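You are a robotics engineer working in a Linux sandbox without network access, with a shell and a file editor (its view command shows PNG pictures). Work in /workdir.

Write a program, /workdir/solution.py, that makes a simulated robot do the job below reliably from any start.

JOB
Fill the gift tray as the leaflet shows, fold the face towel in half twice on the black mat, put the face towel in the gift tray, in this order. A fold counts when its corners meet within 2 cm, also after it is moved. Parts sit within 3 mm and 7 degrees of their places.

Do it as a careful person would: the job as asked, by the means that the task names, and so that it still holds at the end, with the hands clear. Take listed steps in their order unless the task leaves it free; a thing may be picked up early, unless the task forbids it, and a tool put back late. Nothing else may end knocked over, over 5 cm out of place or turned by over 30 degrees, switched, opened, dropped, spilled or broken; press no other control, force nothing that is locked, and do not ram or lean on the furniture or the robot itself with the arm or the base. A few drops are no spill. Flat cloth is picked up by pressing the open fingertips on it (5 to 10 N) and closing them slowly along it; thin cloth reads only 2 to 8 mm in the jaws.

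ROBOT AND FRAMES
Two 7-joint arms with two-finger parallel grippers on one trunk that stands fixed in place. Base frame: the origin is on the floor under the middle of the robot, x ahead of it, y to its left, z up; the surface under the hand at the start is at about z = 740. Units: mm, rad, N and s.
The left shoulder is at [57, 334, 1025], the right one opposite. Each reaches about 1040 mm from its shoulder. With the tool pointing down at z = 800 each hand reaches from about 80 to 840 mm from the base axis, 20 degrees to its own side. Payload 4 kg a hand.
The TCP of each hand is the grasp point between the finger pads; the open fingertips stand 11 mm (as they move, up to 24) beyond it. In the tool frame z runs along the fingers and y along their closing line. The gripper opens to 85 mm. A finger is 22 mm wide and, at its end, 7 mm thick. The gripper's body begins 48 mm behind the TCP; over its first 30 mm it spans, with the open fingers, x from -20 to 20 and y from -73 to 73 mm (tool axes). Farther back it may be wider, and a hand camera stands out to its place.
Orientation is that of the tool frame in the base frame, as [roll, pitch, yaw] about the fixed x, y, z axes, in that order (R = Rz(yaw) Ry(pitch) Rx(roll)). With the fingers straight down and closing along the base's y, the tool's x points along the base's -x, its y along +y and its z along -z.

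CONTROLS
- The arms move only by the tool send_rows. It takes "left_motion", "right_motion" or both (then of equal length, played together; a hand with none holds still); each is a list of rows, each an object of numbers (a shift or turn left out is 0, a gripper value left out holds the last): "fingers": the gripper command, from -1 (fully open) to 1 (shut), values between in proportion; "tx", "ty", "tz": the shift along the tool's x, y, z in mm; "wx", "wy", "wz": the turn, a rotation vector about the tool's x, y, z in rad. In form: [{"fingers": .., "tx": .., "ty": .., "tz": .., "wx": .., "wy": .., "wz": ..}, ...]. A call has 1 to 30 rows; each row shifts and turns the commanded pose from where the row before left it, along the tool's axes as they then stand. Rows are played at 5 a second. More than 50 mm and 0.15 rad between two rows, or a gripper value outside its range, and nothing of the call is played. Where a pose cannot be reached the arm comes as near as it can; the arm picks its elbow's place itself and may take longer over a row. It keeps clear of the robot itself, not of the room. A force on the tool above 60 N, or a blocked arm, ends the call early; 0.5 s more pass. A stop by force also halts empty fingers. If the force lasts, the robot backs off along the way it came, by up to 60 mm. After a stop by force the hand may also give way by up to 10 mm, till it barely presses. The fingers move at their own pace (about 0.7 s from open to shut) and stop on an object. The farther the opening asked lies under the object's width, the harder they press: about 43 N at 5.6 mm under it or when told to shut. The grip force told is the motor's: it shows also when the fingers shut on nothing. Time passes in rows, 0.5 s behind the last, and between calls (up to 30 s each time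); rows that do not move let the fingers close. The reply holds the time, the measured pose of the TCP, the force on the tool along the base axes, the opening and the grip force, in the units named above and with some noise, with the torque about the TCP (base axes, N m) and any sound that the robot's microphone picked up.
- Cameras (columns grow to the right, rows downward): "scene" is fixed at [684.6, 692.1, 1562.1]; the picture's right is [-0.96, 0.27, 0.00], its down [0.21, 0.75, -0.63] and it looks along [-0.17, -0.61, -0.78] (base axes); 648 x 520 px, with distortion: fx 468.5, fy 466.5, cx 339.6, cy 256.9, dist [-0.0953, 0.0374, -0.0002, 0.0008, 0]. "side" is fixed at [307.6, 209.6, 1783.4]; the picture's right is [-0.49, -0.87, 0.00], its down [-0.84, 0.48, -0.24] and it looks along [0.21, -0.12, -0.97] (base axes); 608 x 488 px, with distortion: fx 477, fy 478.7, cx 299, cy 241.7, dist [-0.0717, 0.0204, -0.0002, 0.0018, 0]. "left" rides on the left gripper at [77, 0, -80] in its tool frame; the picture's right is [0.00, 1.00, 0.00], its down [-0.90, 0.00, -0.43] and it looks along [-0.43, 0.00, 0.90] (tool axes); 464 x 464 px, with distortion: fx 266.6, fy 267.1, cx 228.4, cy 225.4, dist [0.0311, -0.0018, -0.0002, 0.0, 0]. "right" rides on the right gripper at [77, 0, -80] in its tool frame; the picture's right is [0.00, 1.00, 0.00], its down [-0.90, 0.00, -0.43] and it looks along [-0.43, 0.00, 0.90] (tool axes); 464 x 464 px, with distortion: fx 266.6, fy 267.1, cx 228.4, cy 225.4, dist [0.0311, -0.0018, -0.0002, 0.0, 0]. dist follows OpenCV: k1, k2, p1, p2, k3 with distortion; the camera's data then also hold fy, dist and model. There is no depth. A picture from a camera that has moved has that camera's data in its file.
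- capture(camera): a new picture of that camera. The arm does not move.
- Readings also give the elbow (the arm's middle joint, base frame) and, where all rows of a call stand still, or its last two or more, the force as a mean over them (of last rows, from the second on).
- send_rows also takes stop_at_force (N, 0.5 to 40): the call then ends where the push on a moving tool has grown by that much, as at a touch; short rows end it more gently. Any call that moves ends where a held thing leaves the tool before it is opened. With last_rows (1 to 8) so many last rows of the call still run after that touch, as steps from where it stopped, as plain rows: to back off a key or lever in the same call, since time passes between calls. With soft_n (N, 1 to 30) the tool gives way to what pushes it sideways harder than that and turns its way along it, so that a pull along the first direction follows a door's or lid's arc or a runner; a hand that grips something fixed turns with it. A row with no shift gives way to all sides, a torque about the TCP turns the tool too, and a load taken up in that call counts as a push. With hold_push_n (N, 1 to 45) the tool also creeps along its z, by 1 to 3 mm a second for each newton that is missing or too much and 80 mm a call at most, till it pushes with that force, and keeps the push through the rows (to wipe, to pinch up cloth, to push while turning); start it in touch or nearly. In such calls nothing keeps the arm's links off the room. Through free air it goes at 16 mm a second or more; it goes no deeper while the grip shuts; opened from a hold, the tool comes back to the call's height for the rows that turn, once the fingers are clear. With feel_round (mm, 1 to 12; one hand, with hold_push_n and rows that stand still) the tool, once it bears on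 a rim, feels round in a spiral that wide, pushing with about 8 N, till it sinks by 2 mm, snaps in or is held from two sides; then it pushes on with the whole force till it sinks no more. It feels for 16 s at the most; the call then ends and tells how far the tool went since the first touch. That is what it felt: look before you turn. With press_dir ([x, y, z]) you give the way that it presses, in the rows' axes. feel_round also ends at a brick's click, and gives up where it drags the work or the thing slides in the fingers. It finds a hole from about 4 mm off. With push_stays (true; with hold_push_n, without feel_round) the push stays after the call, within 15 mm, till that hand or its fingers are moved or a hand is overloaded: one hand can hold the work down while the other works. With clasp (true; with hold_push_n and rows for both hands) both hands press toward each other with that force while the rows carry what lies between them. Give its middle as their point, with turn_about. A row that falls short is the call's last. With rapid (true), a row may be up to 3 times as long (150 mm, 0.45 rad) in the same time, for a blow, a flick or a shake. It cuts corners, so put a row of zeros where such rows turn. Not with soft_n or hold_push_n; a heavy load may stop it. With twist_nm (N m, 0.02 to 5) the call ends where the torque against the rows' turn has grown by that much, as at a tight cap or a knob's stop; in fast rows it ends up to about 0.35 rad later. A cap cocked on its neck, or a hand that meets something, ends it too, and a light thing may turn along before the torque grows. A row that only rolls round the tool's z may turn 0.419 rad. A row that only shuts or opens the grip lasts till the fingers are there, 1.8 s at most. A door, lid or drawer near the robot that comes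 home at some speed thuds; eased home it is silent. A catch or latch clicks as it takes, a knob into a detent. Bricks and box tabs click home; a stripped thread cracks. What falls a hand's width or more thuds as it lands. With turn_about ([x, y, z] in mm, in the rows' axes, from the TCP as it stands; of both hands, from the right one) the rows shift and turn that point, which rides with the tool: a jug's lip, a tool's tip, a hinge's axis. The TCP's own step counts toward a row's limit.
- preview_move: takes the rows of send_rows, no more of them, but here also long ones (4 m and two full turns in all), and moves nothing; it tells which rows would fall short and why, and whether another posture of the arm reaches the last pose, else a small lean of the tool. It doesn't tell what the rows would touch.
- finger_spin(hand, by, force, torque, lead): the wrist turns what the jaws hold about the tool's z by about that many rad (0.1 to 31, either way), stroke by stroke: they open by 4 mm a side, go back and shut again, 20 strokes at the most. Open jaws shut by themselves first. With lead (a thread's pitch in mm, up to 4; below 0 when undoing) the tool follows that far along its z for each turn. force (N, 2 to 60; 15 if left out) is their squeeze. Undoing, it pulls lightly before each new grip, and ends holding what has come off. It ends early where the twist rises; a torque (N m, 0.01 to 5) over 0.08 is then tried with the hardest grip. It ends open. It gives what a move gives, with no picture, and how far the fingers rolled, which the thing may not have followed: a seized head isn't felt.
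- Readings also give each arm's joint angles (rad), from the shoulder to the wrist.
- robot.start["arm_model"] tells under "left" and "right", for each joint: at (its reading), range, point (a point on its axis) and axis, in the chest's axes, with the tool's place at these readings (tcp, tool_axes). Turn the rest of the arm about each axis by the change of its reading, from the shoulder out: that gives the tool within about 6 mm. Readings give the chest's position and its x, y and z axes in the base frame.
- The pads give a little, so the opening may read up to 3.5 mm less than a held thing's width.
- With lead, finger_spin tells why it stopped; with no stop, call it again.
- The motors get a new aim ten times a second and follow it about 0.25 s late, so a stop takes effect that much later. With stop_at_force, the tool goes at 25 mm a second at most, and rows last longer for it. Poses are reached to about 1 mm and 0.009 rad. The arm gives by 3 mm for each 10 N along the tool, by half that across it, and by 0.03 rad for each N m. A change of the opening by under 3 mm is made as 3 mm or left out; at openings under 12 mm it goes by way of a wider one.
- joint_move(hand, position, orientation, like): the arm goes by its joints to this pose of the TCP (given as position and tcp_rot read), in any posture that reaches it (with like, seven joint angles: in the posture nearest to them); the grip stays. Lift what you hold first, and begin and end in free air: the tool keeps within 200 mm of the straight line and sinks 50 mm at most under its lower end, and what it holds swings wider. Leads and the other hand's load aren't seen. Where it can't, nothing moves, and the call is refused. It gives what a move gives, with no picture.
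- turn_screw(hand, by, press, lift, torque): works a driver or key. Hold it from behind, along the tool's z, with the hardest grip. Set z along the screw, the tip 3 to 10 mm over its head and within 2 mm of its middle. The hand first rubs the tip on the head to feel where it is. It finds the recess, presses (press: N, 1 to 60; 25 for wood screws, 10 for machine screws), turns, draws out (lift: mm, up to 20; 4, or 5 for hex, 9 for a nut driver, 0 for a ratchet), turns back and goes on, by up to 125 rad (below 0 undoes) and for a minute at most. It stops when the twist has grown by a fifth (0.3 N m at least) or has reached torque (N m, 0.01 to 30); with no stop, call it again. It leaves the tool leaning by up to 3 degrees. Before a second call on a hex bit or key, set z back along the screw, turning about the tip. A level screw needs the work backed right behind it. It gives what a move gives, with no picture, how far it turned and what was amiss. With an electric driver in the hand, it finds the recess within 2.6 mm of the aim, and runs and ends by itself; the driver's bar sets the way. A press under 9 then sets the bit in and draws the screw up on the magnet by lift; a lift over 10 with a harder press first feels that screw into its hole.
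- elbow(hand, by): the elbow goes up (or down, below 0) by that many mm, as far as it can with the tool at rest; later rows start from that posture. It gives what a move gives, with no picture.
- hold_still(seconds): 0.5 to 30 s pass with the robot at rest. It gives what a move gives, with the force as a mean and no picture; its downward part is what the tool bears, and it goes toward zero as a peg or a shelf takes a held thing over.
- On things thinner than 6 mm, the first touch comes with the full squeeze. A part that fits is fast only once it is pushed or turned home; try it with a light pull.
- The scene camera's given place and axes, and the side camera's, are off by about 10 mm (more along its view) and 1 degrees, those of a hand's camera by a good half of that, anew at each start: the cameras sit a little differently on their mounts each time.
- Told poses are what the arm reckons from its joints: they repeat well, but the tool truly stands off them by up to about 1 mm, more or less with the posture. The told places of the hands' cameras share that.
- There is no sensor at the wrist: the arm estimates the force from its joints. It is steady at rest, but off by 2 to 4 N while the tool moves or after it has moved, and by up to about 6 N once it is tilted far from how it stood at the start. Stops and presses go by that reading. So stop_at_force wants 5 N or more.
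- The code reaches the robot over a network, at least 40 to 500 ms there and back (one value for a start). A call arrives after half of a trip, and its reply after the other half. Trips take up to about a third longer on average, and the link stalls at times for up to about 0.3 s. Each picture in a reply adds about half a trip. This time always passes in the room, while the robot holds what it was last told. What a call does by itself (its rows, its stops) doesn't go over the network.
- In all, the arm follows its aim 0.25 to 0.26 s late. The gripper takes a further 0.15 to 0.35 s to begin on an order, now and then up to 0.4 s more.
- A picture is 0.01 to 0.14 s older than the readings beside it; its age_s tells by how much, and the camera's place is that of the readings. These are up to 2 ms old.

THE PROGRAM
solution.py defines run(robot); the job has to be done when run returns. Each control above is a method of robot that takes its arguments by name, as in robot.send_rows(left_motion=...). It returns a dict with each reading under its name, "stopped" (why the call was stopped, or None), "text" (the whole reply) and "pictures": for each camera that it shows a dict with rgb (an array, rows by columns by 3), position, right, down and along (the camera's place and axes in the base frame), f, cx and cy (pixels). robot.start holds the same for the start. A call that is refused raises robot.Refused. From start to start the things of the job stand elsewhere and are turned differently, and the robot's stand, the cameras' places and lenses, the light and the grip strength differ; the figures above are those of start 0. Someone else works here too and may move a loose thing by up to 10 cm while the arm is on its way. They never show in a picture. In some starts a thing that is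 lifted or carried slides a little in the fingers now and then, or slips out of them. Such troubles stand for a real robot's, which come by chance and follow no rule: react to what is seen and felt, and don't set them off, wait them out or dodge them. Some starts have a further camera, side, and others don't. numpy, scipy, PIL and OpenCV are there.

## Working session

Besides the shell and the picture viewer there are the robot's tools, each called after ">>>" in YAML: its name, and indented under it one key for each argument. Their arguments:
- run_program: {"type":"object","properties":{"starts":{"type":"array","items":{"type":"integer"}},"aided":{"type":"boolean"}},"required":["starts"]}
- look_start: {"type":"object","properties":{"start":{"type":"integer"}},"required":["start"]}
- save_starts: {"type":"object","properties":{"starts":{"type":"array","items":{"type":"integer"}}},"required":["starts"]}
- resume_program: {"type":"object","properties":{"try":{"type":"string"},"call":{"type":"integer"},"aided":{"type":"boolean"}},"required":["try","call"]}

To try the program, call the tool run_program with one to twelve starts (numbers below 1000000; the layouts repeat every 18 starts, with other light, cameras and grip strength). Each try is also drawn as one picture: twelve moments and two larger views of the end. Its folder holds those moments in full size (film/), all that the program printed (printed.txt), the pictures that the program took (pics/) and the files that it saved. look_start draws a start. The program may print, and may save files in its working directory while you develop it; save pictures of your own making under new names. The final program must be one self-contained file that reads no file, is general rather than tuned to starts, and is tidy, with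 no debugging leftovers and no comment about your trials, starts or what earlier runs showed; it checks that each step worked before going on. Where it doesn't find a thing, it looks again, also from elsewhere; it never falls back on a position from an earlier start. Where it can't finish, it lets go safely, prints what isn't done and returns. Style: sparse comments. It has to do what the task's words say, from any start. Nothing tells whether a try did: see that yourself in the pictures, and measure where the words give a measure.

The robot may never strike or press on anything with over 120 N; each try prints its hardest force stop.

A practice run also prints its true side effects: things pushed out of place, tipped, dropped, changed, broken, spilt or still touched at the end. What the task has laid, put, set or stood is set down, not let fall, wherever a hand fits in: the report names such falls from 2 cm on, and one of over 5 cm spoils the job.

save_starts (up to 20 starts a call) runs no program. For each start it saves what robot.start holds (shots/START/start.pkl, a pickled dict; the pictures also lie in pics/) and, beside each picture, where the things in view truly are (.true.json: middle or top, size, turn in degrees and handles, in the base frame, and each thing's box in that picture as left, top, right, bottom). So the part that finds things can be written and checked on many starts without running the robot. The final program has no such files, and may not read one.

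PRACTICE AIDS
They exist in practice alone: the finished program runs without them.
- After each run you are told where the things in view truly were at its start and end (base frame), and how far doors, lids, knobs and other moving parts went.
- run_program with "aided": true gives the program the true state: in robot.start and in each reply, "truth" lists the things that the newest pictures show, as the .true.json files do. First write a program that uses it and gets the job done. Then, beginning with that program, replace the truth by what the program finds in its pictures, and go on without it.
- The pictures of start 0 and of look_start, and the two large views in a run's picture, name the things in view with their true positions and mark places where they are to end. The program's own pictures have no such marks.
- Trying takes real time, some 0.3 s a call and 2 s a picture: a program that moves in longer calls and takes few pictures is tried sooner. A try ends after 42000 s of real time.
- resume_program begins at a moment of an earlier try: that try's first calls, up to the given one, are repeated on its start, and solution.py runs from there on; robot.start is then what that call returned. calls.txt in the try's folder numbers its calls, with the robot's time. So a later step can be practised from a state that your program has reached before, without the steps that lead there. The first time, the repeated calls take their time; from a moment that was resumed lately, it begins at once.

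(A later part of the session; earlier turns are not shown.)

>>> run_program:
  starts: [136,137,138,139,140,141,142,143,144,145,146,147]
  aided: true

```text
start 136: the program ran to its end; ended at 787 s after 359 calls; force stops 0; side effects: none; picture: runs/043_start136/film.png
truly, at the start (base frame, mm): gift tray middle [527.0, -235.0, 756.0], turned -165.0 degrees; face cream jar middle [409.0, 390.0, 762.0], turned -123.0 degrees; serum bottle middle [615.0, 351.0, 784.0], turned 48.0 degrees; wrapped soap middle [355.0, 310.0, 765.0], turned 82.0 degrees; lip balm middle [496.0, 352.0, 773.0], turned 157.0 degrees; roll-on perfume middle [707.0, 287.0, 780.0], turned -125.0 degrees; face towel middle [519.0, 145.0, 762.0], its own corners [[440.0, 135.0, 745.0], [519.0, 42.0, 749.0], [629.0, 239.0, 746.0], [433.0, 265.0, 745.0]], 35% lying open; black mat top [525.0, 80.0, 742.0], turned 90.0 degrees; gift tray top [519.0, -204.0, 747.0], turned 15.0 degrees; saddle hook middle [456.0, 485.0, 771.0], turned -90.0 degrees; blue nail polish middle [522.0, -455.0, 774.0], turned -90.0 degrees; yellow nail polish middle [456.0, -455.0, 774.0], turned -90.0 degrees; rack post middle [605.0, 505.0, 818.0], turned 90.0 degrees; beige foundation bottle middle [588.0, -455.0, 776.0], turned -90.0 degrees; saddle hook middle [456.0, 530.0, 771.0], turned -90.0 degrees; lipstick cap middle [390.0, -455.0, 760.0], turned 90.0 degrees
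truly, at the end (base frame, mm): gift tray middle [527.0, -233.0, 756.0], turned -165.0 degrees; face cream jar middle [623.0, -330.0, 774.0], turned 103.0 degrees; serum bottle middle [486.0, -368.0, 796.0], turned -86.0 degrees; wrapped soap middle [550.0, -350.0, 777.0], turned 15.0 degrees; lip balm middle [580.0, -342.0, 786.0], turned 22.0 degrees; roll-on perfume middle [520.0, -358.0, 792.0], turned 100.0 degrees; face towel middle [523.0, -202.0, 760.0], its own corners [[549.0, -105.0, 750.0], [541.0, -102.0, 756.0], [546.0, -102.0, 762.0], [538.0, -107.0, 772.0]], 25% lying open; black mat top [525.0, 80.0, 742.0], turned 90.0 degrees; gift tray top [518.0, -202.0, 747.0], turned 15.0 degrees; beige foundation bottle middle [588.0, -455.0, 776.0], turned -90.0 degrees; blue nail polish middle [522.0, -455.0, 774.0], turned -90.0 degrees; cream foundation bottle middle [654.0, -455.0, 776.0], turned -90.0 degrees; green nail polish middle [588.0, -520.0, 774.0], turned -90.0 degrees; yellow nail polish middle [456.0, -455.0, 774.0], turned -90.0 degrees; teal nail polish middle [522.0, -520.0, 774.0], turned -90.0 degrees; brown foundation bottle middle [654.0, -520.0, 776.0], turned -90.0 degrees
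wrapped soap: it does not sit in its pocket
Done.

start 137: the program ran to its end; ended at 954 s after 461 calls; force stops 0; side effects: none; picture: runs/043_start137/film.png
truly, at the start (base frame, mm): gift tray middle [585.0, -238.0, 757.0], turned -12.0 degrees; face cream jar middle [740.0, 304.0, 762.0], turned 93.0 degrees; serum bottle middle [622.0, 272.0, 784.0], turned -59.0 degrees; wrapped soap middle [477.0, 293.0, 765.0], turned -137.0 degrees; lip balm middle [390.0, 252.0, 773.0], turned -176.0 degrees; roll-on perfume middle [674.0, 287.0, 780.0], turned 87.0 degrees; face towel middle [578.0, 121.0, 761.0], its own corners [[500.0, 136.0, 745.0], [549.0, 25.0, 748.0], [707.0, 187.0, 746.0], [473.0, 151.0, 771.0]], 30% lying open; black mat top [575.0, 30.0, 742.0], turned 90.0 degrees; gift tray top [578.0, -269.0, 746.0], turned 168.0 degrees; saddle hook middle [506.0, 435.0, 771.0], turned -90.0 degrees; rack post middle [655.0, 455.0, 818.0], turned 90.0 degrees; saddle hook middle [506.0, 480.0, 771.0], turned -90.0 degrees; hook holder middle [527.0, 480.0, 760.0], turned -90.0 degrees; saddle hook middle [506.0, 525.0, 771.0], turned -90.0 degrees; rack post middle [655.0, 525.0, 818.0], turned 90.0 degrees
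truly, at the end (base frame, mm): gift tray middle [585.0, -238.0, 757.0], turned -13.0 degrees; face cream jar middle [545.0, -109.0, 776.0], turned -69.0 degrees; serum bottle middle [685.0, -139.0, 798.0], turned 136.0 degrees; wrapped soap middle [620.0, -125.0, 779.0], turned 167.0 degrees; lip balm middle [589.0, -118.0, 787.0], turned 21.0 degrees; roll-on perfume middle [650.0, -131.0, 794.0], turned -76.0 degrees; face towel middle [579.0, -270.0, 759.0], its own corners [[505.0, -341.0, 762.0], [509.0, -338.0, 776.0], [503.0, -335.0, 751.0], [506.0, -345.0, 755.0]], 26% lying open; black mat top [575.0, 30.0, 742.0], turned 90.0 degrees; gift tray top [578.0, -270.0, 747.0], turned 167.0 degrees; saddle hook middle [506.0, 525.0, 771.0], turned -90.0 degrees; saddle hook middle [506.0, 480.0, 771.0], turned -90.0 degrees; saddle hook middle [506.0, 435.0, 771.0], turned -90.0 degrees; hook holder middle [527.0, 480.0, 760.0], turned -90.0 degrees; gift tray leaflet middle [904.0, -91.0, 873.0], turned -86.0 degrees; rack post middle [655.0, 525.0, 818.0], turned 90.0 degrees; rack post middle [655.0, 455.0, 818.0], turned 90.0 degrees
face towel: it slipped out of the fingers
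Done.

start 138: the program ran to its end; ended at 821 s after 405 calls; force stops 0; side effects: none; picture: runs/043_start138/film.png
truly, at the start (base frame, mm): gift tray middle [400.0, -268.0, 757.0], turned -171.0 degrees; face cream jar middle [485.0, 308.0, 762.0], turned -137.0 degrees; serum bottle middle [298.0, 220.0, 784.0], turned 176.0 degrees; wrapped soap middle [428.0, 223.0, 765.0], turned 134.0 degrees; lip balm middle [673.0, 164.0, 773.0], turned 19.0 degrees; roll-on perfume middle [355.0, 245.0, 780.0], turned -149.0 degrees; face towel middle [414.0, 48.0, 762.0], its own corners [[325.0, 41.0, 745.0], [392.0, -51.0, 747.0], [558.0, 99.0, 751.0], [331.0, 55.0, 781.0]], 32% lying open; black mat top [425.0, -20.0, 742.0], turned 90.0 degrees; gift tray top [395.0, -236.0, 747.0], turned 9.0 degrees; beige foundation bottle middle [488.0, -555.0, 776.0], turned -90.0 degrees; rack post middle [505.0, 405.0, 818.0], turned 90.0 degrees; saddle hook middle [356.0, 385.0, 771.0], turned -90.0 degrees; blue nail polish middle [422.0, -555.0, 774.0], turned -90.0 degrees; cream foundation bottle middle [554.0, -555.0, 776.0], turned -90.0 degrees; yellow nail polish middle [356.0, -555.0, 774.0], turned -90.0 degrees; saddle hook middle [356.0, 430.0, 771.0], turned -90.0 degrees
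truly, at the end (base frame, mm): gift tray middle [387.0, -256.0, 757.0], turned -173.0 degrees; face cream jar middle [468.0, -366.0, 775.0], turned 61.0 degrees; serum bottle middle [328.0, -383.0, 796.0], turned 3.0 degrees; wrapped soap middle [394.0, -374.0, 777.0], turned 7.0 degrees; lip balm middle [424.0, -370.0, 786.0], turned -143.0 degrees; roll-on perfume middle [363.0, -379.0, 792.0], turned 58.0 degrees; face towel middle [384.0, -222.0, 759.0], its own corners [[431.0, -136.0, 772.0], [431.0, -130.0, 762.0], [427.0, -128.0, 756.0], [430.0, -133.0, 751.0]], 26% lying open; black mat top [425.0, -20.0, 742.0], turned 90.0 degrees; gift tray top [382.0, -224.0, 747.0], turned 7.0 degrees; blue nail polish middle [422.0, -555.0, 774.0], turned -90.0 degrees; yellow nail polish middle [356.0, -555.0, 774.0], turned -90.0 degrees; beige foundation bottle middle [488.0, -555.0, 776.0], turned -90.0 degrees; lipstick cap middle [290.0, -555.0, 760.0], turned 90.0 degrees; cream foundation bottle middle [554.0, -555.0, 776.0], turned -90.0 degrees; green nail polish middle [488.0, -620.0, 774.0], turned -90.0 degrees; lipstick cap middle [290.0, -620.0, 760.0], turned 90.0 degrees
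face cream jar: the fingers did not close on it
face towel: the fingers did not get hold of the towel
Done.

start 139: the program ran to its end; ended at 2990 s after 1296 calls; force stops 0; side effects: none; picture: runs/043_start139/film.png
truly, at the start (base frame, mm): gift tray middle [568.0, -149.0, 756.0], turned -139.0 degrees; face cream jar middle [534.0, 404.0, 762.0], turned -168.0 degrees; serum bottle middle [838.0, 413.0, 784.0], turned -102.0 degrees; wrapped soap middle [685.0, 434.0, 765.0], turned -159.0 degrees; lip balm middle [734.0, 391.0, 773.0], turned 120.0 degrees; roll-on perfume middle [671.0, 366.0, 780.0], turned 76.0 degrees; face towel middle [570.0, 196.0, 762.0], its own corners [[504.0, 183.0, 745.0], [570.0, 93.0, 749.0], [685.0, 296.0, 746.0], [464.0, 242.0, 755.0]], 33% lying open; black mat top [575.0, 130.0, 742.0], turned 90.0 degrees; gift tray top [546.0, -124.0, 747.0], turned 41.0 degrees; saddle hook middle [506.0, 535.0, 771.0], turned -90.0 degrees; saddle hook middle [506.0, 580.0, 771.0], turned -90.0 degrees; hook holder middle [527.0, 580.0, 760.0], turned -90.0 degrees; rack post middle [655.0, 555.0, 818.0], turned 90.0 degrees; saddle hook middle [506.0, 625.0, 771.0], turned -90.0 degrees
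truly, at the end (base frame, mm): gift tray middle [559.0, -143.0, 757.0], turned -138.0 degrees; face cream jar middle [687.0, -186.0, 775.0], turned 99.0 degrees; serum bottle middle [583.0, -281.0, 796.0], turned 150.0 degrees; wrapped soap middle [632.0, -237.0, 778.0], turned 42.0 degrees; lip balm middle [655.0, -216.0, 786.0], turned 12.0 degrees; roll-on perfume middle [609.0, -258.0, 793.0], turned -32.0 degrees; face towel middle [536.0, -118.0, 759.0], its own corners [[523.0, -14.0, 760.0], [522.0, -17.0, 775.0], [517.0, -22.0, 751.0], [510.0, -21.0, 753.0]], 27% lying open; black mat top [575.0, 130.0, 742.0], turned 90.0 degrees; gift tray top [537.0, -119.0, 747.0], turned 42.0 degrees; cream foundation bottle middle [704.0, -405.0, 776.0], turned -90.0 degrees; beige foundation bottle middle [638.0, -405.0, 776.0], turned -90.0 degrees; blue nail polish middle [572.0, -405.0, 774.0], turned -90.0 degrees; brown foundation bottle middle [704.0, -470.0, 776.0], turned -90.0 degrees; green nail polish middle [638.0, -470.0, 774.0], turned -90.0 degrees; yellow nail polish middle [506.0, -405.0, 774.0], turned -90.0 degrees; teal nail polish middle [572.0, -470.0, 774.0], turned -90.0 degrees
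face cream jar: it slipped out of the fingers
face towel: its corners do not meet
face towel: its corners do not meet
face towel: it slipped out of the fingers
face towel: its corners do not meet
face towel: its corners do not meet
face towel: the fingers did not get hold of the towel
face towel: the fingers did not get hold of the towel
Done.

start 140: the program ran to its end; ended at 884 s after 445 calls; force stops 0; side effects: none; picture: runs/043_start140/film.png
truly, at the start (base frame, mm): gift tray middle [454.0, -187.0, 757.0], turned 143.0 degrees; face cream jar middle [773.0, 272.0, 762.0], turned -2.0 degrees; serum bottle middle [651.0, 352.0, 784.0], turned 66.0 degrees; wrapped soap middle [514.0, 362.0, 765.0], turned -25.0 degrees; lip balm middle [437.0, 340.0, 773.0], turned 6.0 degrees; roll-on perfume middle [282.0, 352.0, 780.0], turned -56.0 degrees; face towel middle [431.0, 173.0, 763.0], its own corners [[375.0, 150.0, 745.0], [455.0, 73.0, 747.0], [508.0, 297.0, 746.0], [366.0, 129.0, 769.0]], 30% lying open; black mat top [425.0, 80.0, 742.0], turned 90.0 degrees; gift tray top [474.0, -161.0, 747.0], turned -37.0 degrees; rack post middle [505.0, 505.0, 818.0], turned 90.0 degrees; saddle hook middle [356.0, 485.0, 771.0], turned -90.0 degrees; saddle hook middle [356.0, 530.0, 771.0], turned -90.0 degrees; rack post middle [505.0, 575.0, 818.0], turned 90.0 degrees; hook holder middle [377.0, 530.0, 760.0], turned -90.0 degrees; saddle hook middle [356.0, 575.0, 771.0], turned -90.0 degrees; gift tray leaflet middle [754.0, -19.0, 873.0], turned -86.0 degrees
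truly, at the end (base frame, mm): gift tray middle [454.0, -187.0, 757.0], turned 143.0 degrees; face cream jar middle [437.0, -322.0, 774.0], turned -95.0 degrees; serum bottle middle [324.0, -237.0, 797.0], turned 43.0 degrees; wrapped soap middle [377.0, -277.0, 778.0], turned -38.0 degrees; lip balm middle [402.0, -294.0, 786.0], turned -48.0 degrees; roll-on perfume middle [352.0, -258.0, 793.0], turned -81.0 degrees; face towel middle [473.0, -165.0, 759.0], its own corners [[570.0, -133.0, 769.0], [572.0, -131.0, 760.0], [566.0, -125.0, 754.0], [566.0, -137.0, 750.0]], 26% lying open; black mat top [425.0, 80.0, 742.0], turned 90.0 degrees; gift tray top [474.0, -161.0, 747.0], turned -37.0 degrees; yellow nail polish middle [356.0, -455.0, 774.0], turned -90.0 degrees; lipstick cap middle [290.0, -455.0, 760.0], turned 90.0 degrees; blue nail polish middle [422.0, -455.0, 774.0], turned -90.0 degrees; beige foundation bottle middle [488.0, -455.0, 776.0], turned -90.0 degrees; lipstick cap middle [356.0, -520.0, 760.0], turned 90.0 degrees; lipstick cap middle [290.0, -520.0, 760.0], turned 90.0 degrees; teal nail polish middle [422.0, -520.0, 774.0], turned -90.0 degrees
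lip balm: the left hand fell short of its aim
roll-on perfume: the left hand fell short of its aim
roll-on perfume: the left hand fell short of its aim
Done.

start 141: the program ran to its end; ended at 702 s after 347 calls; force stops 0; side effects: none; picture: runs/043_start141/film.png
truly, at the start (base frame, mm): gift tray middle [464.0, -341.0, 756.0], turned 143.0 degrees; face cream jar middle [728.0, 226.0, 762.0], turned 47.0 degrees; serum bottle middle [515.0, 223.0, 784.0], turned -65.0 degrees; wrapped soap middle [350.0, 236.0, 765.0], turned 15.0 degrees; lip balm middle [449.0, 215.0, 773.0], turned -22.0 degrees; roll-on perfume middle [665.0, 137.0, 780.0], turned -144.0 degrees; face towel middle [409.0, 46.0, 760.0], its own corners [[344.0, -9.0, 745.0], [453.0, -49.0, 748.0], [486.0, 183.0, 746.0], [285.0, 39.0, 758.0]], 35% lying open; black mat top [475.0, -20.0, 742.0], turned 90.0 degrees; gift tray top [484.0, -315.0, 746.0], turned -37.0 degrees; rack post middle [555.0, 405.0, 818.0], turned 90.0 degrees; saddle hook middle [406.0, 385.0, 771.0], turned -90.0 degrees; gift tray leaflet middle [810.0, -144.0, 873.0], turned -97.0 degrees; saddle hook middle [406.0, 430.0, 771.0], turned -90.0 degrees; blue nail polish middle [472.0, -555.0, 774.0], turned -90.0 degrees; beige foundation bottle middle [538.0, -555.0, 776.0], turned -90.0 degrees; yellow nail polish middle [406.0, -555.0, 774.0], turned -90.0 degrees
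truly, at the end (base frame, mm): gift tray middle [467.0, -338.0, 756.0], turned 143.0 degrees; face cream jar middle [450.0, -473.0, 774.0], turned 18.0 degrees; serum bottle middle [335.0, -387.0, 796.0], turned -72.0 degrees; wrapped soap middle [389.0, -428.0, 777.0], turned -38.0 degrees; lip balm middle [414.0, -446.0, 786.0], turned -29.0 degrees; roll-on perfume middle [363.0, -409.0, 792.0], turned -152.0 degrees; face towel middle [489.0, -315.0, 759.0], its own corners [[584.0, -280.0, 750.0], [584.0, -272.0, 756.0], [583.0, -275.0, 764.0], [575.0, -270.0, 770.0]], 26% lying open; black mat top [475.0, -20.0, 742.0], turned 90.0 degrees; gift tray top [486.0, -312.0, 747.0], turned -37.0 degrees; lipstick cap middle [340.0, -555.0, 760.0], turned 90.0 degrees; yellow nail polish middle [406.0, -555.0, 774.0], turned -90.0 degrees; blue nail polish middle [472.0, -555.0, 774.0], turned -90.0 degrees; lipstick cap middle [340.0, -620.0, 760.0], turned 90.0 degrees; lipstick cap middle [406.0, -620.0, 760.0], turned 90.0 degrees; teal nail polish middle [472.0, -620.0, 774.0], turned -90.0 degrees; beige foundation bottle middle [538.0, -555.0, 776.0], turned -90.0 degrees
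Done.

start 142: the program ran to its end; ended at 1304 s after 583 calls; force stops 0; side effects: none; picture: runs/043_start142/film.png
truly, at the start (base frame, mm): gift tray middle [570.0, -228.0, 757.0], turned -61.0 degrees; face cream jar middle [594.0, 322.0, 762.0], turned -95.0 degrees; serum bottle middle [511.0, 304.0, 784.0], turned -103.0 degrees; wrapped soap middle [458.0, 260.0, 765.0], turned -87.0 degrees; lip balm middle [831.0, 121.0, 773.0], turned 26.0 degrees; roll-on perfume middle [758.0, 291.0, 780.0], turned -74.0 degrees; face towel middle [516.0, 129.0, 762.0], its own corners [[455.0, 99.0, 745.0], [545.0, 30.0, 748.0], [590.0, 262.0, 744.0], [420.0, 95.0, 784.0]], 31% lying open; black mat top [575.0, 30.0, 742.0], turned 90.0 degrees; gift tray top [542.0, -244.0, 746.0], turned 119.0 degrees; yellow nail polish middle [506.0, -505.0, 774.0], turned -90.0 degrees; saddle hook middle [506.0, 435.0, 771.0], turned -90.0 degrees; blue nail polish middle [572.0, -505.0, 774.0], turned -90.0 degrees; lipstick cap middle [440.0, -505.0, 760.0], turned 90.0 degrees; beige foundation bottle middle [638.0, -505.0, 776.0], turned -90.0 degrees
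truly, at the end (base frame, mm): gift tray middle [567.0, -229.0, 757.0], turned -60.0 degrees; face cream jar middle [637.0, -112.0, 777.0], turned 55.0 degrees; serum bottle middle [707.0, -237.0, 797.0], turned 45.0 degrees; wrapped soap middle [674.0, -178.0, 779.0], turned 120.0 degrees; lip balm middle [658.0, -151.0, 788.0], turned 176.0 degrees; roll-on perfume middle [690.0, -206.0, 794.0], turned 75.0 degrees; face towel middle [536.0, -245.0, 759.0], its own corners [[436.0, -233.0, 768.0], [431.0, -235.0, 759.0], [434.0, -243.0, 753.0], [439.0, -237.0, 749.0]], 26% lying open; black mat top [575.0, 30.0, 742.0], turned 90.0 degrees; gift tray top [539.0, -245.0, 746.0], turned 120.0 degrees; gift tray leaflet middle [960.0, -87.0, 873.0], turned -90.0 degrees; saddle hook middle [506.0, 480.0, 771.0], turned -90.0 degrees; saddle hook middle [506.0, 525.0, 771.0], turned -90.0 degrees; saddle hook middle [506.0, 435.0, 771.0], turned -90.0 degrees; hook holder middle [527.0, 480.0, 760.0], turned -90.0 degrees; rack post middle [655.0, 455.0, 818.0], turned 90.0 degrees; rack post middle [655.0, 525.0, 818.0], turned 90.0 degrees
face towel: its corners do not meet
Done.

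start 143: the program ran to its end; ended at 693 s after 345 calls; force stops 0; side effects: none; picture: runs/043_start143/film.png
truly, at the start (base frame, mm): gift tray middle [540.0, -208.0, 756.0], turned 25.0 degrees; face cream jar middle [602.0, 366.0, 762.0], turned -135.0 degrees; serum bottle middle [483.0, 310.0, 784.0], turned -101.0 degrees; wrapped soap middle [344.0, 351.0, 765.0], turned -128.0 degrees; lip balm middle [432.0, 372.0, 773.0], turned -58.0 degrees; roll-on perfume middle [429.0, 331.0, 780.0], turned -93.0 degrees; face towel middle [476.0, 131.0, 760.0], its own corners [[386.0, 110.0, 745.0], [469.0, 24.0, 746.0], [600.0, 224.0, 746.0], [364.0, 168.0, 760.0]], 35% lying open; black mat top [525.0, 80.0, 742.0], turned 90.0 degrees; gift tray top [554.0, -237.0, 746.0], turned -155.0 degrees; saddle hook middle [456.0, 485.0, 771.0], turned -90.0 degrees; rack post middle [605.0, 505.0, 818.0], turned 90.0 degrees; saddle hook middle [456.0, 530.0, 771.0], turned -90.0 degrees; hook holder middle [477.0, 530.0, 760.0], turned -90.0 degrees; saddle hook middle [456.0, 575.0, 771.0], turned -90.0 degrees; blue nail polish middle [522.0, -455.0, 774.0], turned -90.0 degrees; beige foundation bottle middle [588.0, -455.0, 776.0], turned -90.0 degrees
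truly, at the end (base frame, mm): gift tray middle [540.0, -208.0, 756.0], turned 25.0 degrees; face cream jar middle [430.0, -129.0, 776.0], turned 99.0 degrees; serum bottle middle [560.0, -70.0, 799.0], turned 131.0 degrees; wrapped soap middle [499.0, -97.0, 779.0], turned -155.0 degrees; lip balm middle [471.0, -110.0, 788.0], turned 177.0 degrees; roll-on perfume middle [528.0, -84.0, 794.0], turned 143.0 degrees; face towel middle [558.0, -243.0, 759.0], its own corners [[545.0, -342.0, 748.0], [550.0, -343.0, 754.0], [542.0, -344.0, 760.0], [537.0, -342.0, 768.0]], 26% lying open; black mat top [525.0, 80.0, 742.0], turned 90.0 degrees; gift tray top [554.0, -237.0, 746.0], turned -155.0 degrees; saddle hook middle [456.0, 530.0, 771.0], turned -90.0 degrees; saddle hook middle [456.0, 485.0, 771.0], turned -90.0 degrees; saddle hook middle [456.0, 575.0, 771.0], turned -90.0 degrees; rack post middle [605.0, 505.0, 818.0], turned 90.0 degrees; hook holder middle [477.0, 530.0, 760.0], turned -90.0 degrees; rack post middle [605.0, 575.0, 818.0], turned 90.0 degrees; blue nail polish middle [522.0, -455.0, 774.0], turned -90.0 degrees
Done.

start 144: the program ran to its end; ended at 1698 s after 737 calls; force stops 0; side effects: none; picture: runs/043_start144/film.png
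truly, at the start (base frame, mm): gift tray middle [574.0, -136.0, 757.0], turned -176.0 degrees; face cream jar middle [689.0, 401.0, 762.0], turned -8.0 degrees; serum bottle middle [845.0, 312.0, 784.0], turned 141.0 degrees; wrapped soap middle [485.0, 378.0, 765.0], turned -40.0 degrees; lip balm middle [420.0, 386.0, 773.0], turned 75.0 degrees; roll-on perfume middle [835.0, 421.0, 780.0], turned -174.0 degrees; face towel middle [643.0, 217.0, 760.0], its own corners [[579.0, 208.0, 745.0], [629.0, 109.0, 747.0], [777.0, 289.0, 743.0], [528.0, 328.0, 745.0]], 41% lying open; black mat top [575.0, 130.0, 742.0], turned 90.0 degrees; gift tray top [571.0, -104.0, 747.0], turned 4.0 degrees; saddle hook middle [506.0, 535.0, 771.0], turned -90.0 degrees; saddle hook middle [506.0, 580.0, 771.0], turned -90.0 degrees; rack post middle [655.0, 555.0, 818.0], turned 90.0 degrees; hook holder middle [527.0, 580.0, 760.0], turned -90.0 degrees; saddle hook middle [506.0, 625.0, 771.0], turned -90.0 degrees; rack post middle [655.0, 625.0, 818.0], turned 90.0 degrees; lipstick cap middle [440.0, -405.0, 760.0], turned 90.0 degrees
truly, at the end (base frame, mm): gift tray middle [573.0, -136.0, 757.0], turned -175.0 degrees; face cream jar middle [650.0, -249.0, 774.0], turned -167.0 degrees; serum bottle middle [508.0, -259.0, 796.0], turned -28.0 degrees; wrapped soap middle [575.0, -255.0, 777.0], turned -176.0 degrees; lip balm middle [606.0, -252.0, 786.0], turned -71.0 degrees; roll-on perfume middle [544.0, -257.0, 792.0], turned 40.0 degrees; face towel middle [571.0, -102.0, 759.0], its own corners [[620.0, -14.0, 771.0], [621.0, -9.0, 760.0], [613.0, -8.0, 755.0], [617.0, -14.0, 751.0]], 26% lying open; black mat top [575.0, 130.0, 742.0], turned 90.0 degrees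; gift tray top [571.0, -103.0, 747.0], turned 5.0 degrees; blue nail polish middle [572.0, -405.0, 774.0], turned -90.0 degrees; beige foundation bottle middle [638.0, -405.0, 776.0], turned -90.0 degrees; yellow nail polish middle [506.0, -405.0, 774.0], turned -90.0 degrees; cream foundation bottle middle [704.0, -405.0, 776.0], turned -90.0 degrees; green nail polish middle [638.0, -470.0, 774.0], turned -90.0 degrees; lipstick cap middle [440.0, -405.0, 760.0], turned 90.0 degrees; brown foundation bottle middle [704.0, -470.0, 776.0], turned -90.0 degrees
face cream jar: the fingers did not close on it
face towel: its corners do not meet
face towel: its corners do not meet
Done.

start 145: the program ran to its end; ended at 846 s after 353 calls; force stops 0; side effects: none; picture: runs/043_start145/film.png
truly, at the start (base frame, mm): gift tray middle [627.0, -392.0, 755.0], turned -93.0 degrees; face cream jar middle [612.0, 232.0, 762.0], turned -157.0 degrees; serum bottle middle [798.0, 262.0, 784.0], turned -156.0 degrees; wrapped soap middle [728.0, 224.0, 765.0], turned 98.0 degrees; lip balm middle [519.0, 206.0, 773.0], turned -70.0 degrees; roll-on perfume middle [757.0, 167.0, 780.0], turned -138.0 degrees; face towel middle [545.0, 12.0, 760.0], its own corners [[479.0, -6.0, 745.0], [544.0, -93.0, 747.0], [674.0, 88.0, 747.0], [426.0, 71.0, 747.0]], 36% lying open; black mat top [575.0, -20.0, 742.0], turned 90.0 degrees; gift tray top [594.0, -390.0, 745.0], turned 87.0 degrees; hook rack sign middle [495.0, 675.0, 766.0], turned -90.0 degrees; notched bar middle [430.0, 675.0, 749.0], turned -90.0 degrees; saddle hook middle [506.0, 475.0, 771.0], turned -90.0 degrees; saddle hook middle [506.0, 430.0, 771.0], turned -90.0 degrees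; hook rack base middle [615.0, 675.0, 751.0], turned -90.0 degrees; hook holder middle [527.0, 430.0, 760.0], turned -90.0 degrees; rack post middle [655.0, 475.0, 818.0], turned 90.0 degrees
truly, at the end (base frame, mm): gift tray middle [625.0, -392.0, 755.0], turned -93.0 degrees; face cream jar middle [746.0, -331.0, 774.0], turned -25.0 degrees; serum bottle middle [739.0, -472.0, 796.0], turned -23.0 degrees; wrapped soap middle [742.0, -406.0, 777.0], turned -92.0 degrees; lip balm middle [744.0, -375.0, 785.0], turned 62.0 degrees; roll-on perfume middle [741.0, -437.0, 792.0], turned -5.0 degrees; face towel middle [587.0, -387.0, 758.0], its own corners [[505.0, -327.0, 748.0], [502.0, -333.0, 754.0], [505.0, -329.0, 760.0], [505.0, -330.0, 766.0]], 25% lying open; black mat top [575.0, -20.0, 742.0], turned 90.0 degrees; gift tray top [592.0, -390.0, 745.0], turned 87.0 degrees; cream foundation bottle middle [704.0, -555.0, 776.0], turned -90.0 degrees; brown foundation bottle middle [704.0, -620.0, 776.0], turned -90.0 degrees; beige foundation bottle middle [638.0, -555.0, 776.0], turned -90.0 degrees; green nail polish middle [638.0, -620.0, 774.0], turned -90.0 degrees; lipstick cap middle [704.0, -685.0, 760.0], turned 90.0 degrees; blue nail polish middle [572.0, -555.0, 774.0], turned -90.0 degrees; orange lipstick middle [638.0, -685.0, 772.0], turned -90.0 degrees
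Done.

start 146: the program ran to its end; ended at 794 s after 385 calls; force stops 0; side effects: none; picture: runs/043_start146/film.png
truly, at the start (base frame, mm): gift tray middle [440.0, -274.0, 757.0], turned -68.0 degrees; face cream jar middle [258.0, 226.0, 762.0], turned 107.0 degrees; serum bottle middle [610.0, 88.0, 784.0], turned 80.0 degrees; wrapped soap middle [486.0, 246.0, 765.0], turned -91.0 degrees; lip balm middle [695.0, 143.0, 773.0], turned -59.0 degrees; roll-on perfume middle [684.0, 216.0, 780.0], turned -34.0 degrees; face towel middle [419.0, 46.0, 761.0], its own corners [[342.0, 9.0, 745.0], [441.0, -55.0, 748.0], [524.0, 168.0, 746.0], [299.0, 73.0, 745.0]], 36% lying open; black mat top [425.0, -20.0, 742.0], turned 90.0 degrees; gift tray top [410.0, -286.0, 746.0], turned 112.0 degrees; saddle hook middle [356.0, 385.0, 771.0], turned -90.0 degrees; rack post middle [505.0, 405.0, 818.0], turned 90.0 degrees; gift tray leaflet middle [768.0, -112.0, 873.0], turned -94.0 degrees; beige foundation bottle middle [488.0, -555.0, 776.0], turned -90.0 degrees; blue nail polish middle [422.0, -555.0, 774.0], turned -90.0 degrees; cream foundation bottle middle [554.0, -555.0, 776.0], turned -90.0 degrees; saddle hook middle [356.0, 430.0, 771.0], turned -90.0 degrees
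truly, at the end (base frame, mm): gift tray middle [439.0, -275.0, 757.0], turned -68.0 degrees; face cream jar middle [523.0, -168.0, 777.0], turned -146.0 degrees; serum bottle middle [576.0, -300.0, 797.0], turned -135.0 degrees; wrapped soap middle [552.0, -238.0, 779.0], turned 113.0 degrees; lip balm middle [540.0, -210.0, 788.0], turned 35.0 degrees; roll-on perfume middle [563.0, -267.0, 794.0], turned 86.0 degrees; face towel middle [406.0, -285.0, 759.0], its own corners [[309.0, -263.0, 750.0], [303.0, -272.0, 753.0], [303.0, -268.0, 762.0], [308.0, -276.0, 771.0]], 26% lying open; black mat top [425.0, -20.0, 742.0], turned 90.0 degrees; gift tray top [409.0, -287.0, 746.0], turned 112.0 degrees; gift tray leaflet middle [768.0, -112.0, 873.0], turned -94.0 degrees; saddle hook middle [356.0, 430.0, 771.0], turned -90.0 degrees; saddle hook middle [356.0, 385.0, 771.0], turned -90.0 degrees; saddle hook middle [356.0, 475.0, 771.0], turned -90.0 degrees; rack post middle [505.0, 405.0, 818.0], turned 90.0 degrees; hook holder middle [377.0, 430.0, 760.0], turned -90.0 degrees; rack post middle [505.0, 475.0, 818.0], turned 90.0 degrees
lip balm: it does not sit in its pocket
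wrapped soap: it slipped out of the fingers
serum bottle: it slipped out of the fingers
Done.

start 147: the program ran to its end; ended at 845 s after 407 calls; force stops 0; side effects: none; picture: runs/043_start147/film.png
truly, at the start (base frame, mm): gift tray middle [522.0, -100.0, 757.0], turned 176.0 degrees; face cream jar middle [550.0, 367.0, 762.0], turned 24.0 degrees; serum bottle middle [709.0, 163.0, 784.0], turned -111.0 degrees; wrapped soap middle [411.0, 393.0, 765.0], turned -135.0 degrees; lip balm middle [492.0, 439.0, 773.0], turned 109.0 degrees; roll-on perfume middle [660.0, 388.0, 780.0], turned -154.0 degrees; face towel middle [542.0, 227.0, 764.0], its own corners [[480.0, 208.0, 745.0], [559.0, 125.0, 747.0], [629.0, 344.0, 746.0], [463.0, 192.0, 790.0]], 30% lying open; black mat top [525.0, 130.0, 742.0], turned 90.0 degrees; gift tray top [524.0, -67.0, 747.0], turned -4.0 degrees; saddle hook middle [456.0, 535.0, 771.0], turned -90.0 degrees; rack post middle [605.0, 555.0, 818.0], turned 90.0 degrees; saddle hook middle [456.0, 580.0, 771.0], turned -90.0 degrees; hook holder middle [478.0, 580.0, 760.0], turned -90.0 degrees; rack post middle [605.0, 625.0, 818.0], turned 90.0 degrees; saddle hook middle [456.0, 625.0, 771.0], turned -90.0 degrees; yellow nail polish middle [456.0, -405.0, 774.0], turned -90.0 degrees
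truly, at the end (base frame, mm): gift tray middle [556.0, -87.0, 757.0], turned 165.0 degrees; face cream jar middle [589.0, -218.0, 774.0], turned 23.0 degrees; serum bottle middle [452.0, -182.0, 797.0], turned -111.0 degrees; wrapped soap middle [517.0, -198.0, 778.0], turned 165.0 degrees; lip balm middle [547.0, -207.0, 786.0], turned 108.0 degrees; roll-on perfume middle [487.0, -191.0, 793.0], turned -156.0 degrees; face towel middle [562.0, -60.0, 760.0], its own corners [[640.0, 0.0, 770.0], [643.0, 9.0, 760.0], [634.0, 13.0, 755.0], [636.0, 5.0, 751.0]], 26% lying open; black mat top [525.0, 130.0, 742.0], turned 90.0 degrees; gift tray top [564.0, -55.0, 747.0], turned -15.0 degrees; blue nail polish middle [522.0, -405.0, 774.0], turned -90.0 degrees; yellow nail polish middle [456.0, -405.0, 774.0], turned -90.0 degrees; beige foundation bottle middle [588.0, -405.0, 776.0], turned -90.0 degrees; lipstick cap middle [390.0, -405.0, 760.0], turned 90.0 degrees; cream foundation bottle middle [654.0, -405.0, 776.0], turned -90.0 degrees; teal nail polish middle [522.0, -470.0, 774.0], turned -90.0 degrees; saddle hook middle [456.0, 625.0, 771.0], turned -90.0 degrees
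face towel: the right hand fell short of its aim
face towel: the right hand fell short of its aim
face towel: the right hand fell short of its aim
Done.
```

```bash
cd /workdir && ls && wc -l src/*.py && python dev/cyc.py 043 | tail -40
```

```text
dev
pics
runs
shots
solution.py
src
start0
view
   168 src/a_head.py
   207 src/b_view.py
   281 src/c_things.py
   207 src/d_hands.py
   284 src/e_room.py
   329 src/f_fill.py
   163 src/g_cloth.py
   380 src/h_towel.py
   204 src/i_fold.py
    17 src/z_run.py
  2240 total
     136  649.1 358/125/126   8, -4  -2, -9 e9 e13 | 181/129/131   1, -4  -2,-12  -4, -1 =12 e12 | w14.0>12.7 | 175/132/123   6, -6   1, -4  11, -3 =11 bay-7 e13
     137  828.9 362/126/126   6, -6   1,-11 e11 e11 | 182/129/128   5, -5   3, -8   0,  3 =11 e13 | w16.7>13.7 | 178/130/131   5, -9   3, -6   6, -2 =10 bay-18 e11
     138  699.0 361/126/123   6, -6  -1,-10 e11 e10 | 181/128/128   0, -6  -2, -8  -4,  4 =12 e13 | w14.4>12.7 | 176/130/129   2, -5  -1, -3   0,  3 =9 bay-20 e7
     139  584.4 362/124/128   5, -7  -9,-10 e9 e17 | 184/126/128   3, -7  -2, -8   3,  0 =9 e10 | w14.9>13.2 | 176/130/125   5, -5   1, -1  16, -3 =16 bay-16 e18 REJ
     139 1084.8 361/122/128   7, -5  -8,-11 e12 e15 | 182/126/130   3, -5  -4, -8   1,  0 =9 e9 | w14.9>13.2 | 175/129/128   4,-10  -2, -7  11, -6 =13 bay-14 e17 REJ
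     139 1716.8 362/125/125   4, -8  -2, -7 e11 e8 | 182/126/127   4, -6  -1, -9  -2,  5 =14 e15 | w14.3>13.5 | 172/132/132   5, 11   2,  8   0, 22 =22 bay-18 e22 REJ
     139 2280.3 360/124/126   8, -5  -2, -9 e12 e9 | 179/127/131   6, -6   0, -5   0,  3 =11 e9 | w15.1>14.0 | 176/132/131  11,-10   8, -8  14, -8 =16 bay-12 e18 REJ
     139 2829.5 362/122/123   2, -6   1,-12 e4 e13
     139 2862.9 353/123/123   1, -7  -1,-11 e2 e12 | 183/133/131   3, -6  -9,-10 -10,  1 =14 e11 | w16.5>14.0 | 177/134/134   4, -6 -10, -1  -7,  0 =15 bay-18 e13
     140  733.5 362/125/124   5,-11  -1,-15 e3 e15 | 181/130/131   3,-10  -2,-11  -6, -4 =11 e9 | w14.5>12.8 | 179/134/128   7,-10  -2, -8  -1, -6 =12 bay-16 e11
     141  565.6 358/125/130   2, -6  -3,-10 e4 e10 | 182/128/130   0, -6  -1, -9  -2,  0 =9 e11 | w15.2>13.6 | 175/132/127   4, -7   3, -4  13, -4 =13 bay-11 e14
     142  641.3 360/125/124  10, -4   4,-16 e13 e18 | 181/130/131   8, -4  -3, -7  -8,  1 =17 e10 | w15.6>12.2 | 178/134/134  13, -8  -1, -8  -6, -2 =20 bay-17 e21 REJ
     142 1175.2 363/126/126   6, -9  -4, -9 e7 e13 | 182/127/128   2, -8  -5, -7  -3,  2 =11 e9 | w13.9>12.9 | 177/127/131   3, -7  -6, -6  -5, -1 =10 bay-23 e9
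     143  554.5 363/125/127   3, -6  -7,-12 e3 e16 | 183/129/130  -1, -6 -10, -8  -8, -3 =13 e7 | w17.7>13.6 | 174/132/132   4, -3  -4,  0  -7,  4 =13 bay-17 e9
     144  720.6 359/125/124  -4, -4   0,-13 e4 e14 | 183/135/129  -5, -2  -7,-10 -12,  6 =16 e22 REJ
     144 1095.3 358/122/125   1, -6  -4, -9 e3 e11 | 178/131/128   1, -5  -8, -7  -7,  4 =12 e12 | w12.7>11.5 | 171/132/136   1,  1  -4, -7   2,  8 =16 bay-17 e18 REJ
     144 1557.5 361/123/123   5, -7  -2,-10 e3 e10 | 180/128/127   2, -6  -7, -4  -7,  5 =14 e10 | w13.9>12.7 | 173/133/129   3, -7  -5, -4  -3,  0 =9 bay-16 e9
     145  697.4 365/126/128   8, -8  -3,-14 e13 e17 | 184/128/131   5, -7   1,-11   1, -6 =11 e6 | w13.5>12.4 | 172/124/133   6, -3   2,  0   3,  0 =7 bay-14 e8
     146  682.3 364/126/129   6, -9  -8,-12 e13 e16 | 183/128/128   3, -9   0,-13   5, -7 =13 e3 | w16.8>14.5 | 179/127/129   5, -9   2, -8  11, -7 =13 bay-20 e14
     147  713.0 360/124/123   6, -8  -1,-10 e11 e11 | 182/131/130   5, -7  -5, -9  -7,  4 =16 e13 | w14.8>12.2 | 178/135/129   4, -7  -6, -6  -5,  4 =14 bay-18 e11
strip  20 median [[5.5, -6.0], [-2.0, -10.5]] sd [[3.1, 1.8], [3.2, 2.2]]
mat  19 median [[3.0, -6.0], [-2.0, -8.0], [-4.0, 1.0]] sd [[2.8, 1.8], [3.5, 2.2], [4.5, 3.7]]
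tray  18 median [[4.5, -7.0], [-1.0, -5.0], [1.0, -1.5]] sd [[2.8, 4.9], [4.2, 4.0], [7.7, 6.7]]
```

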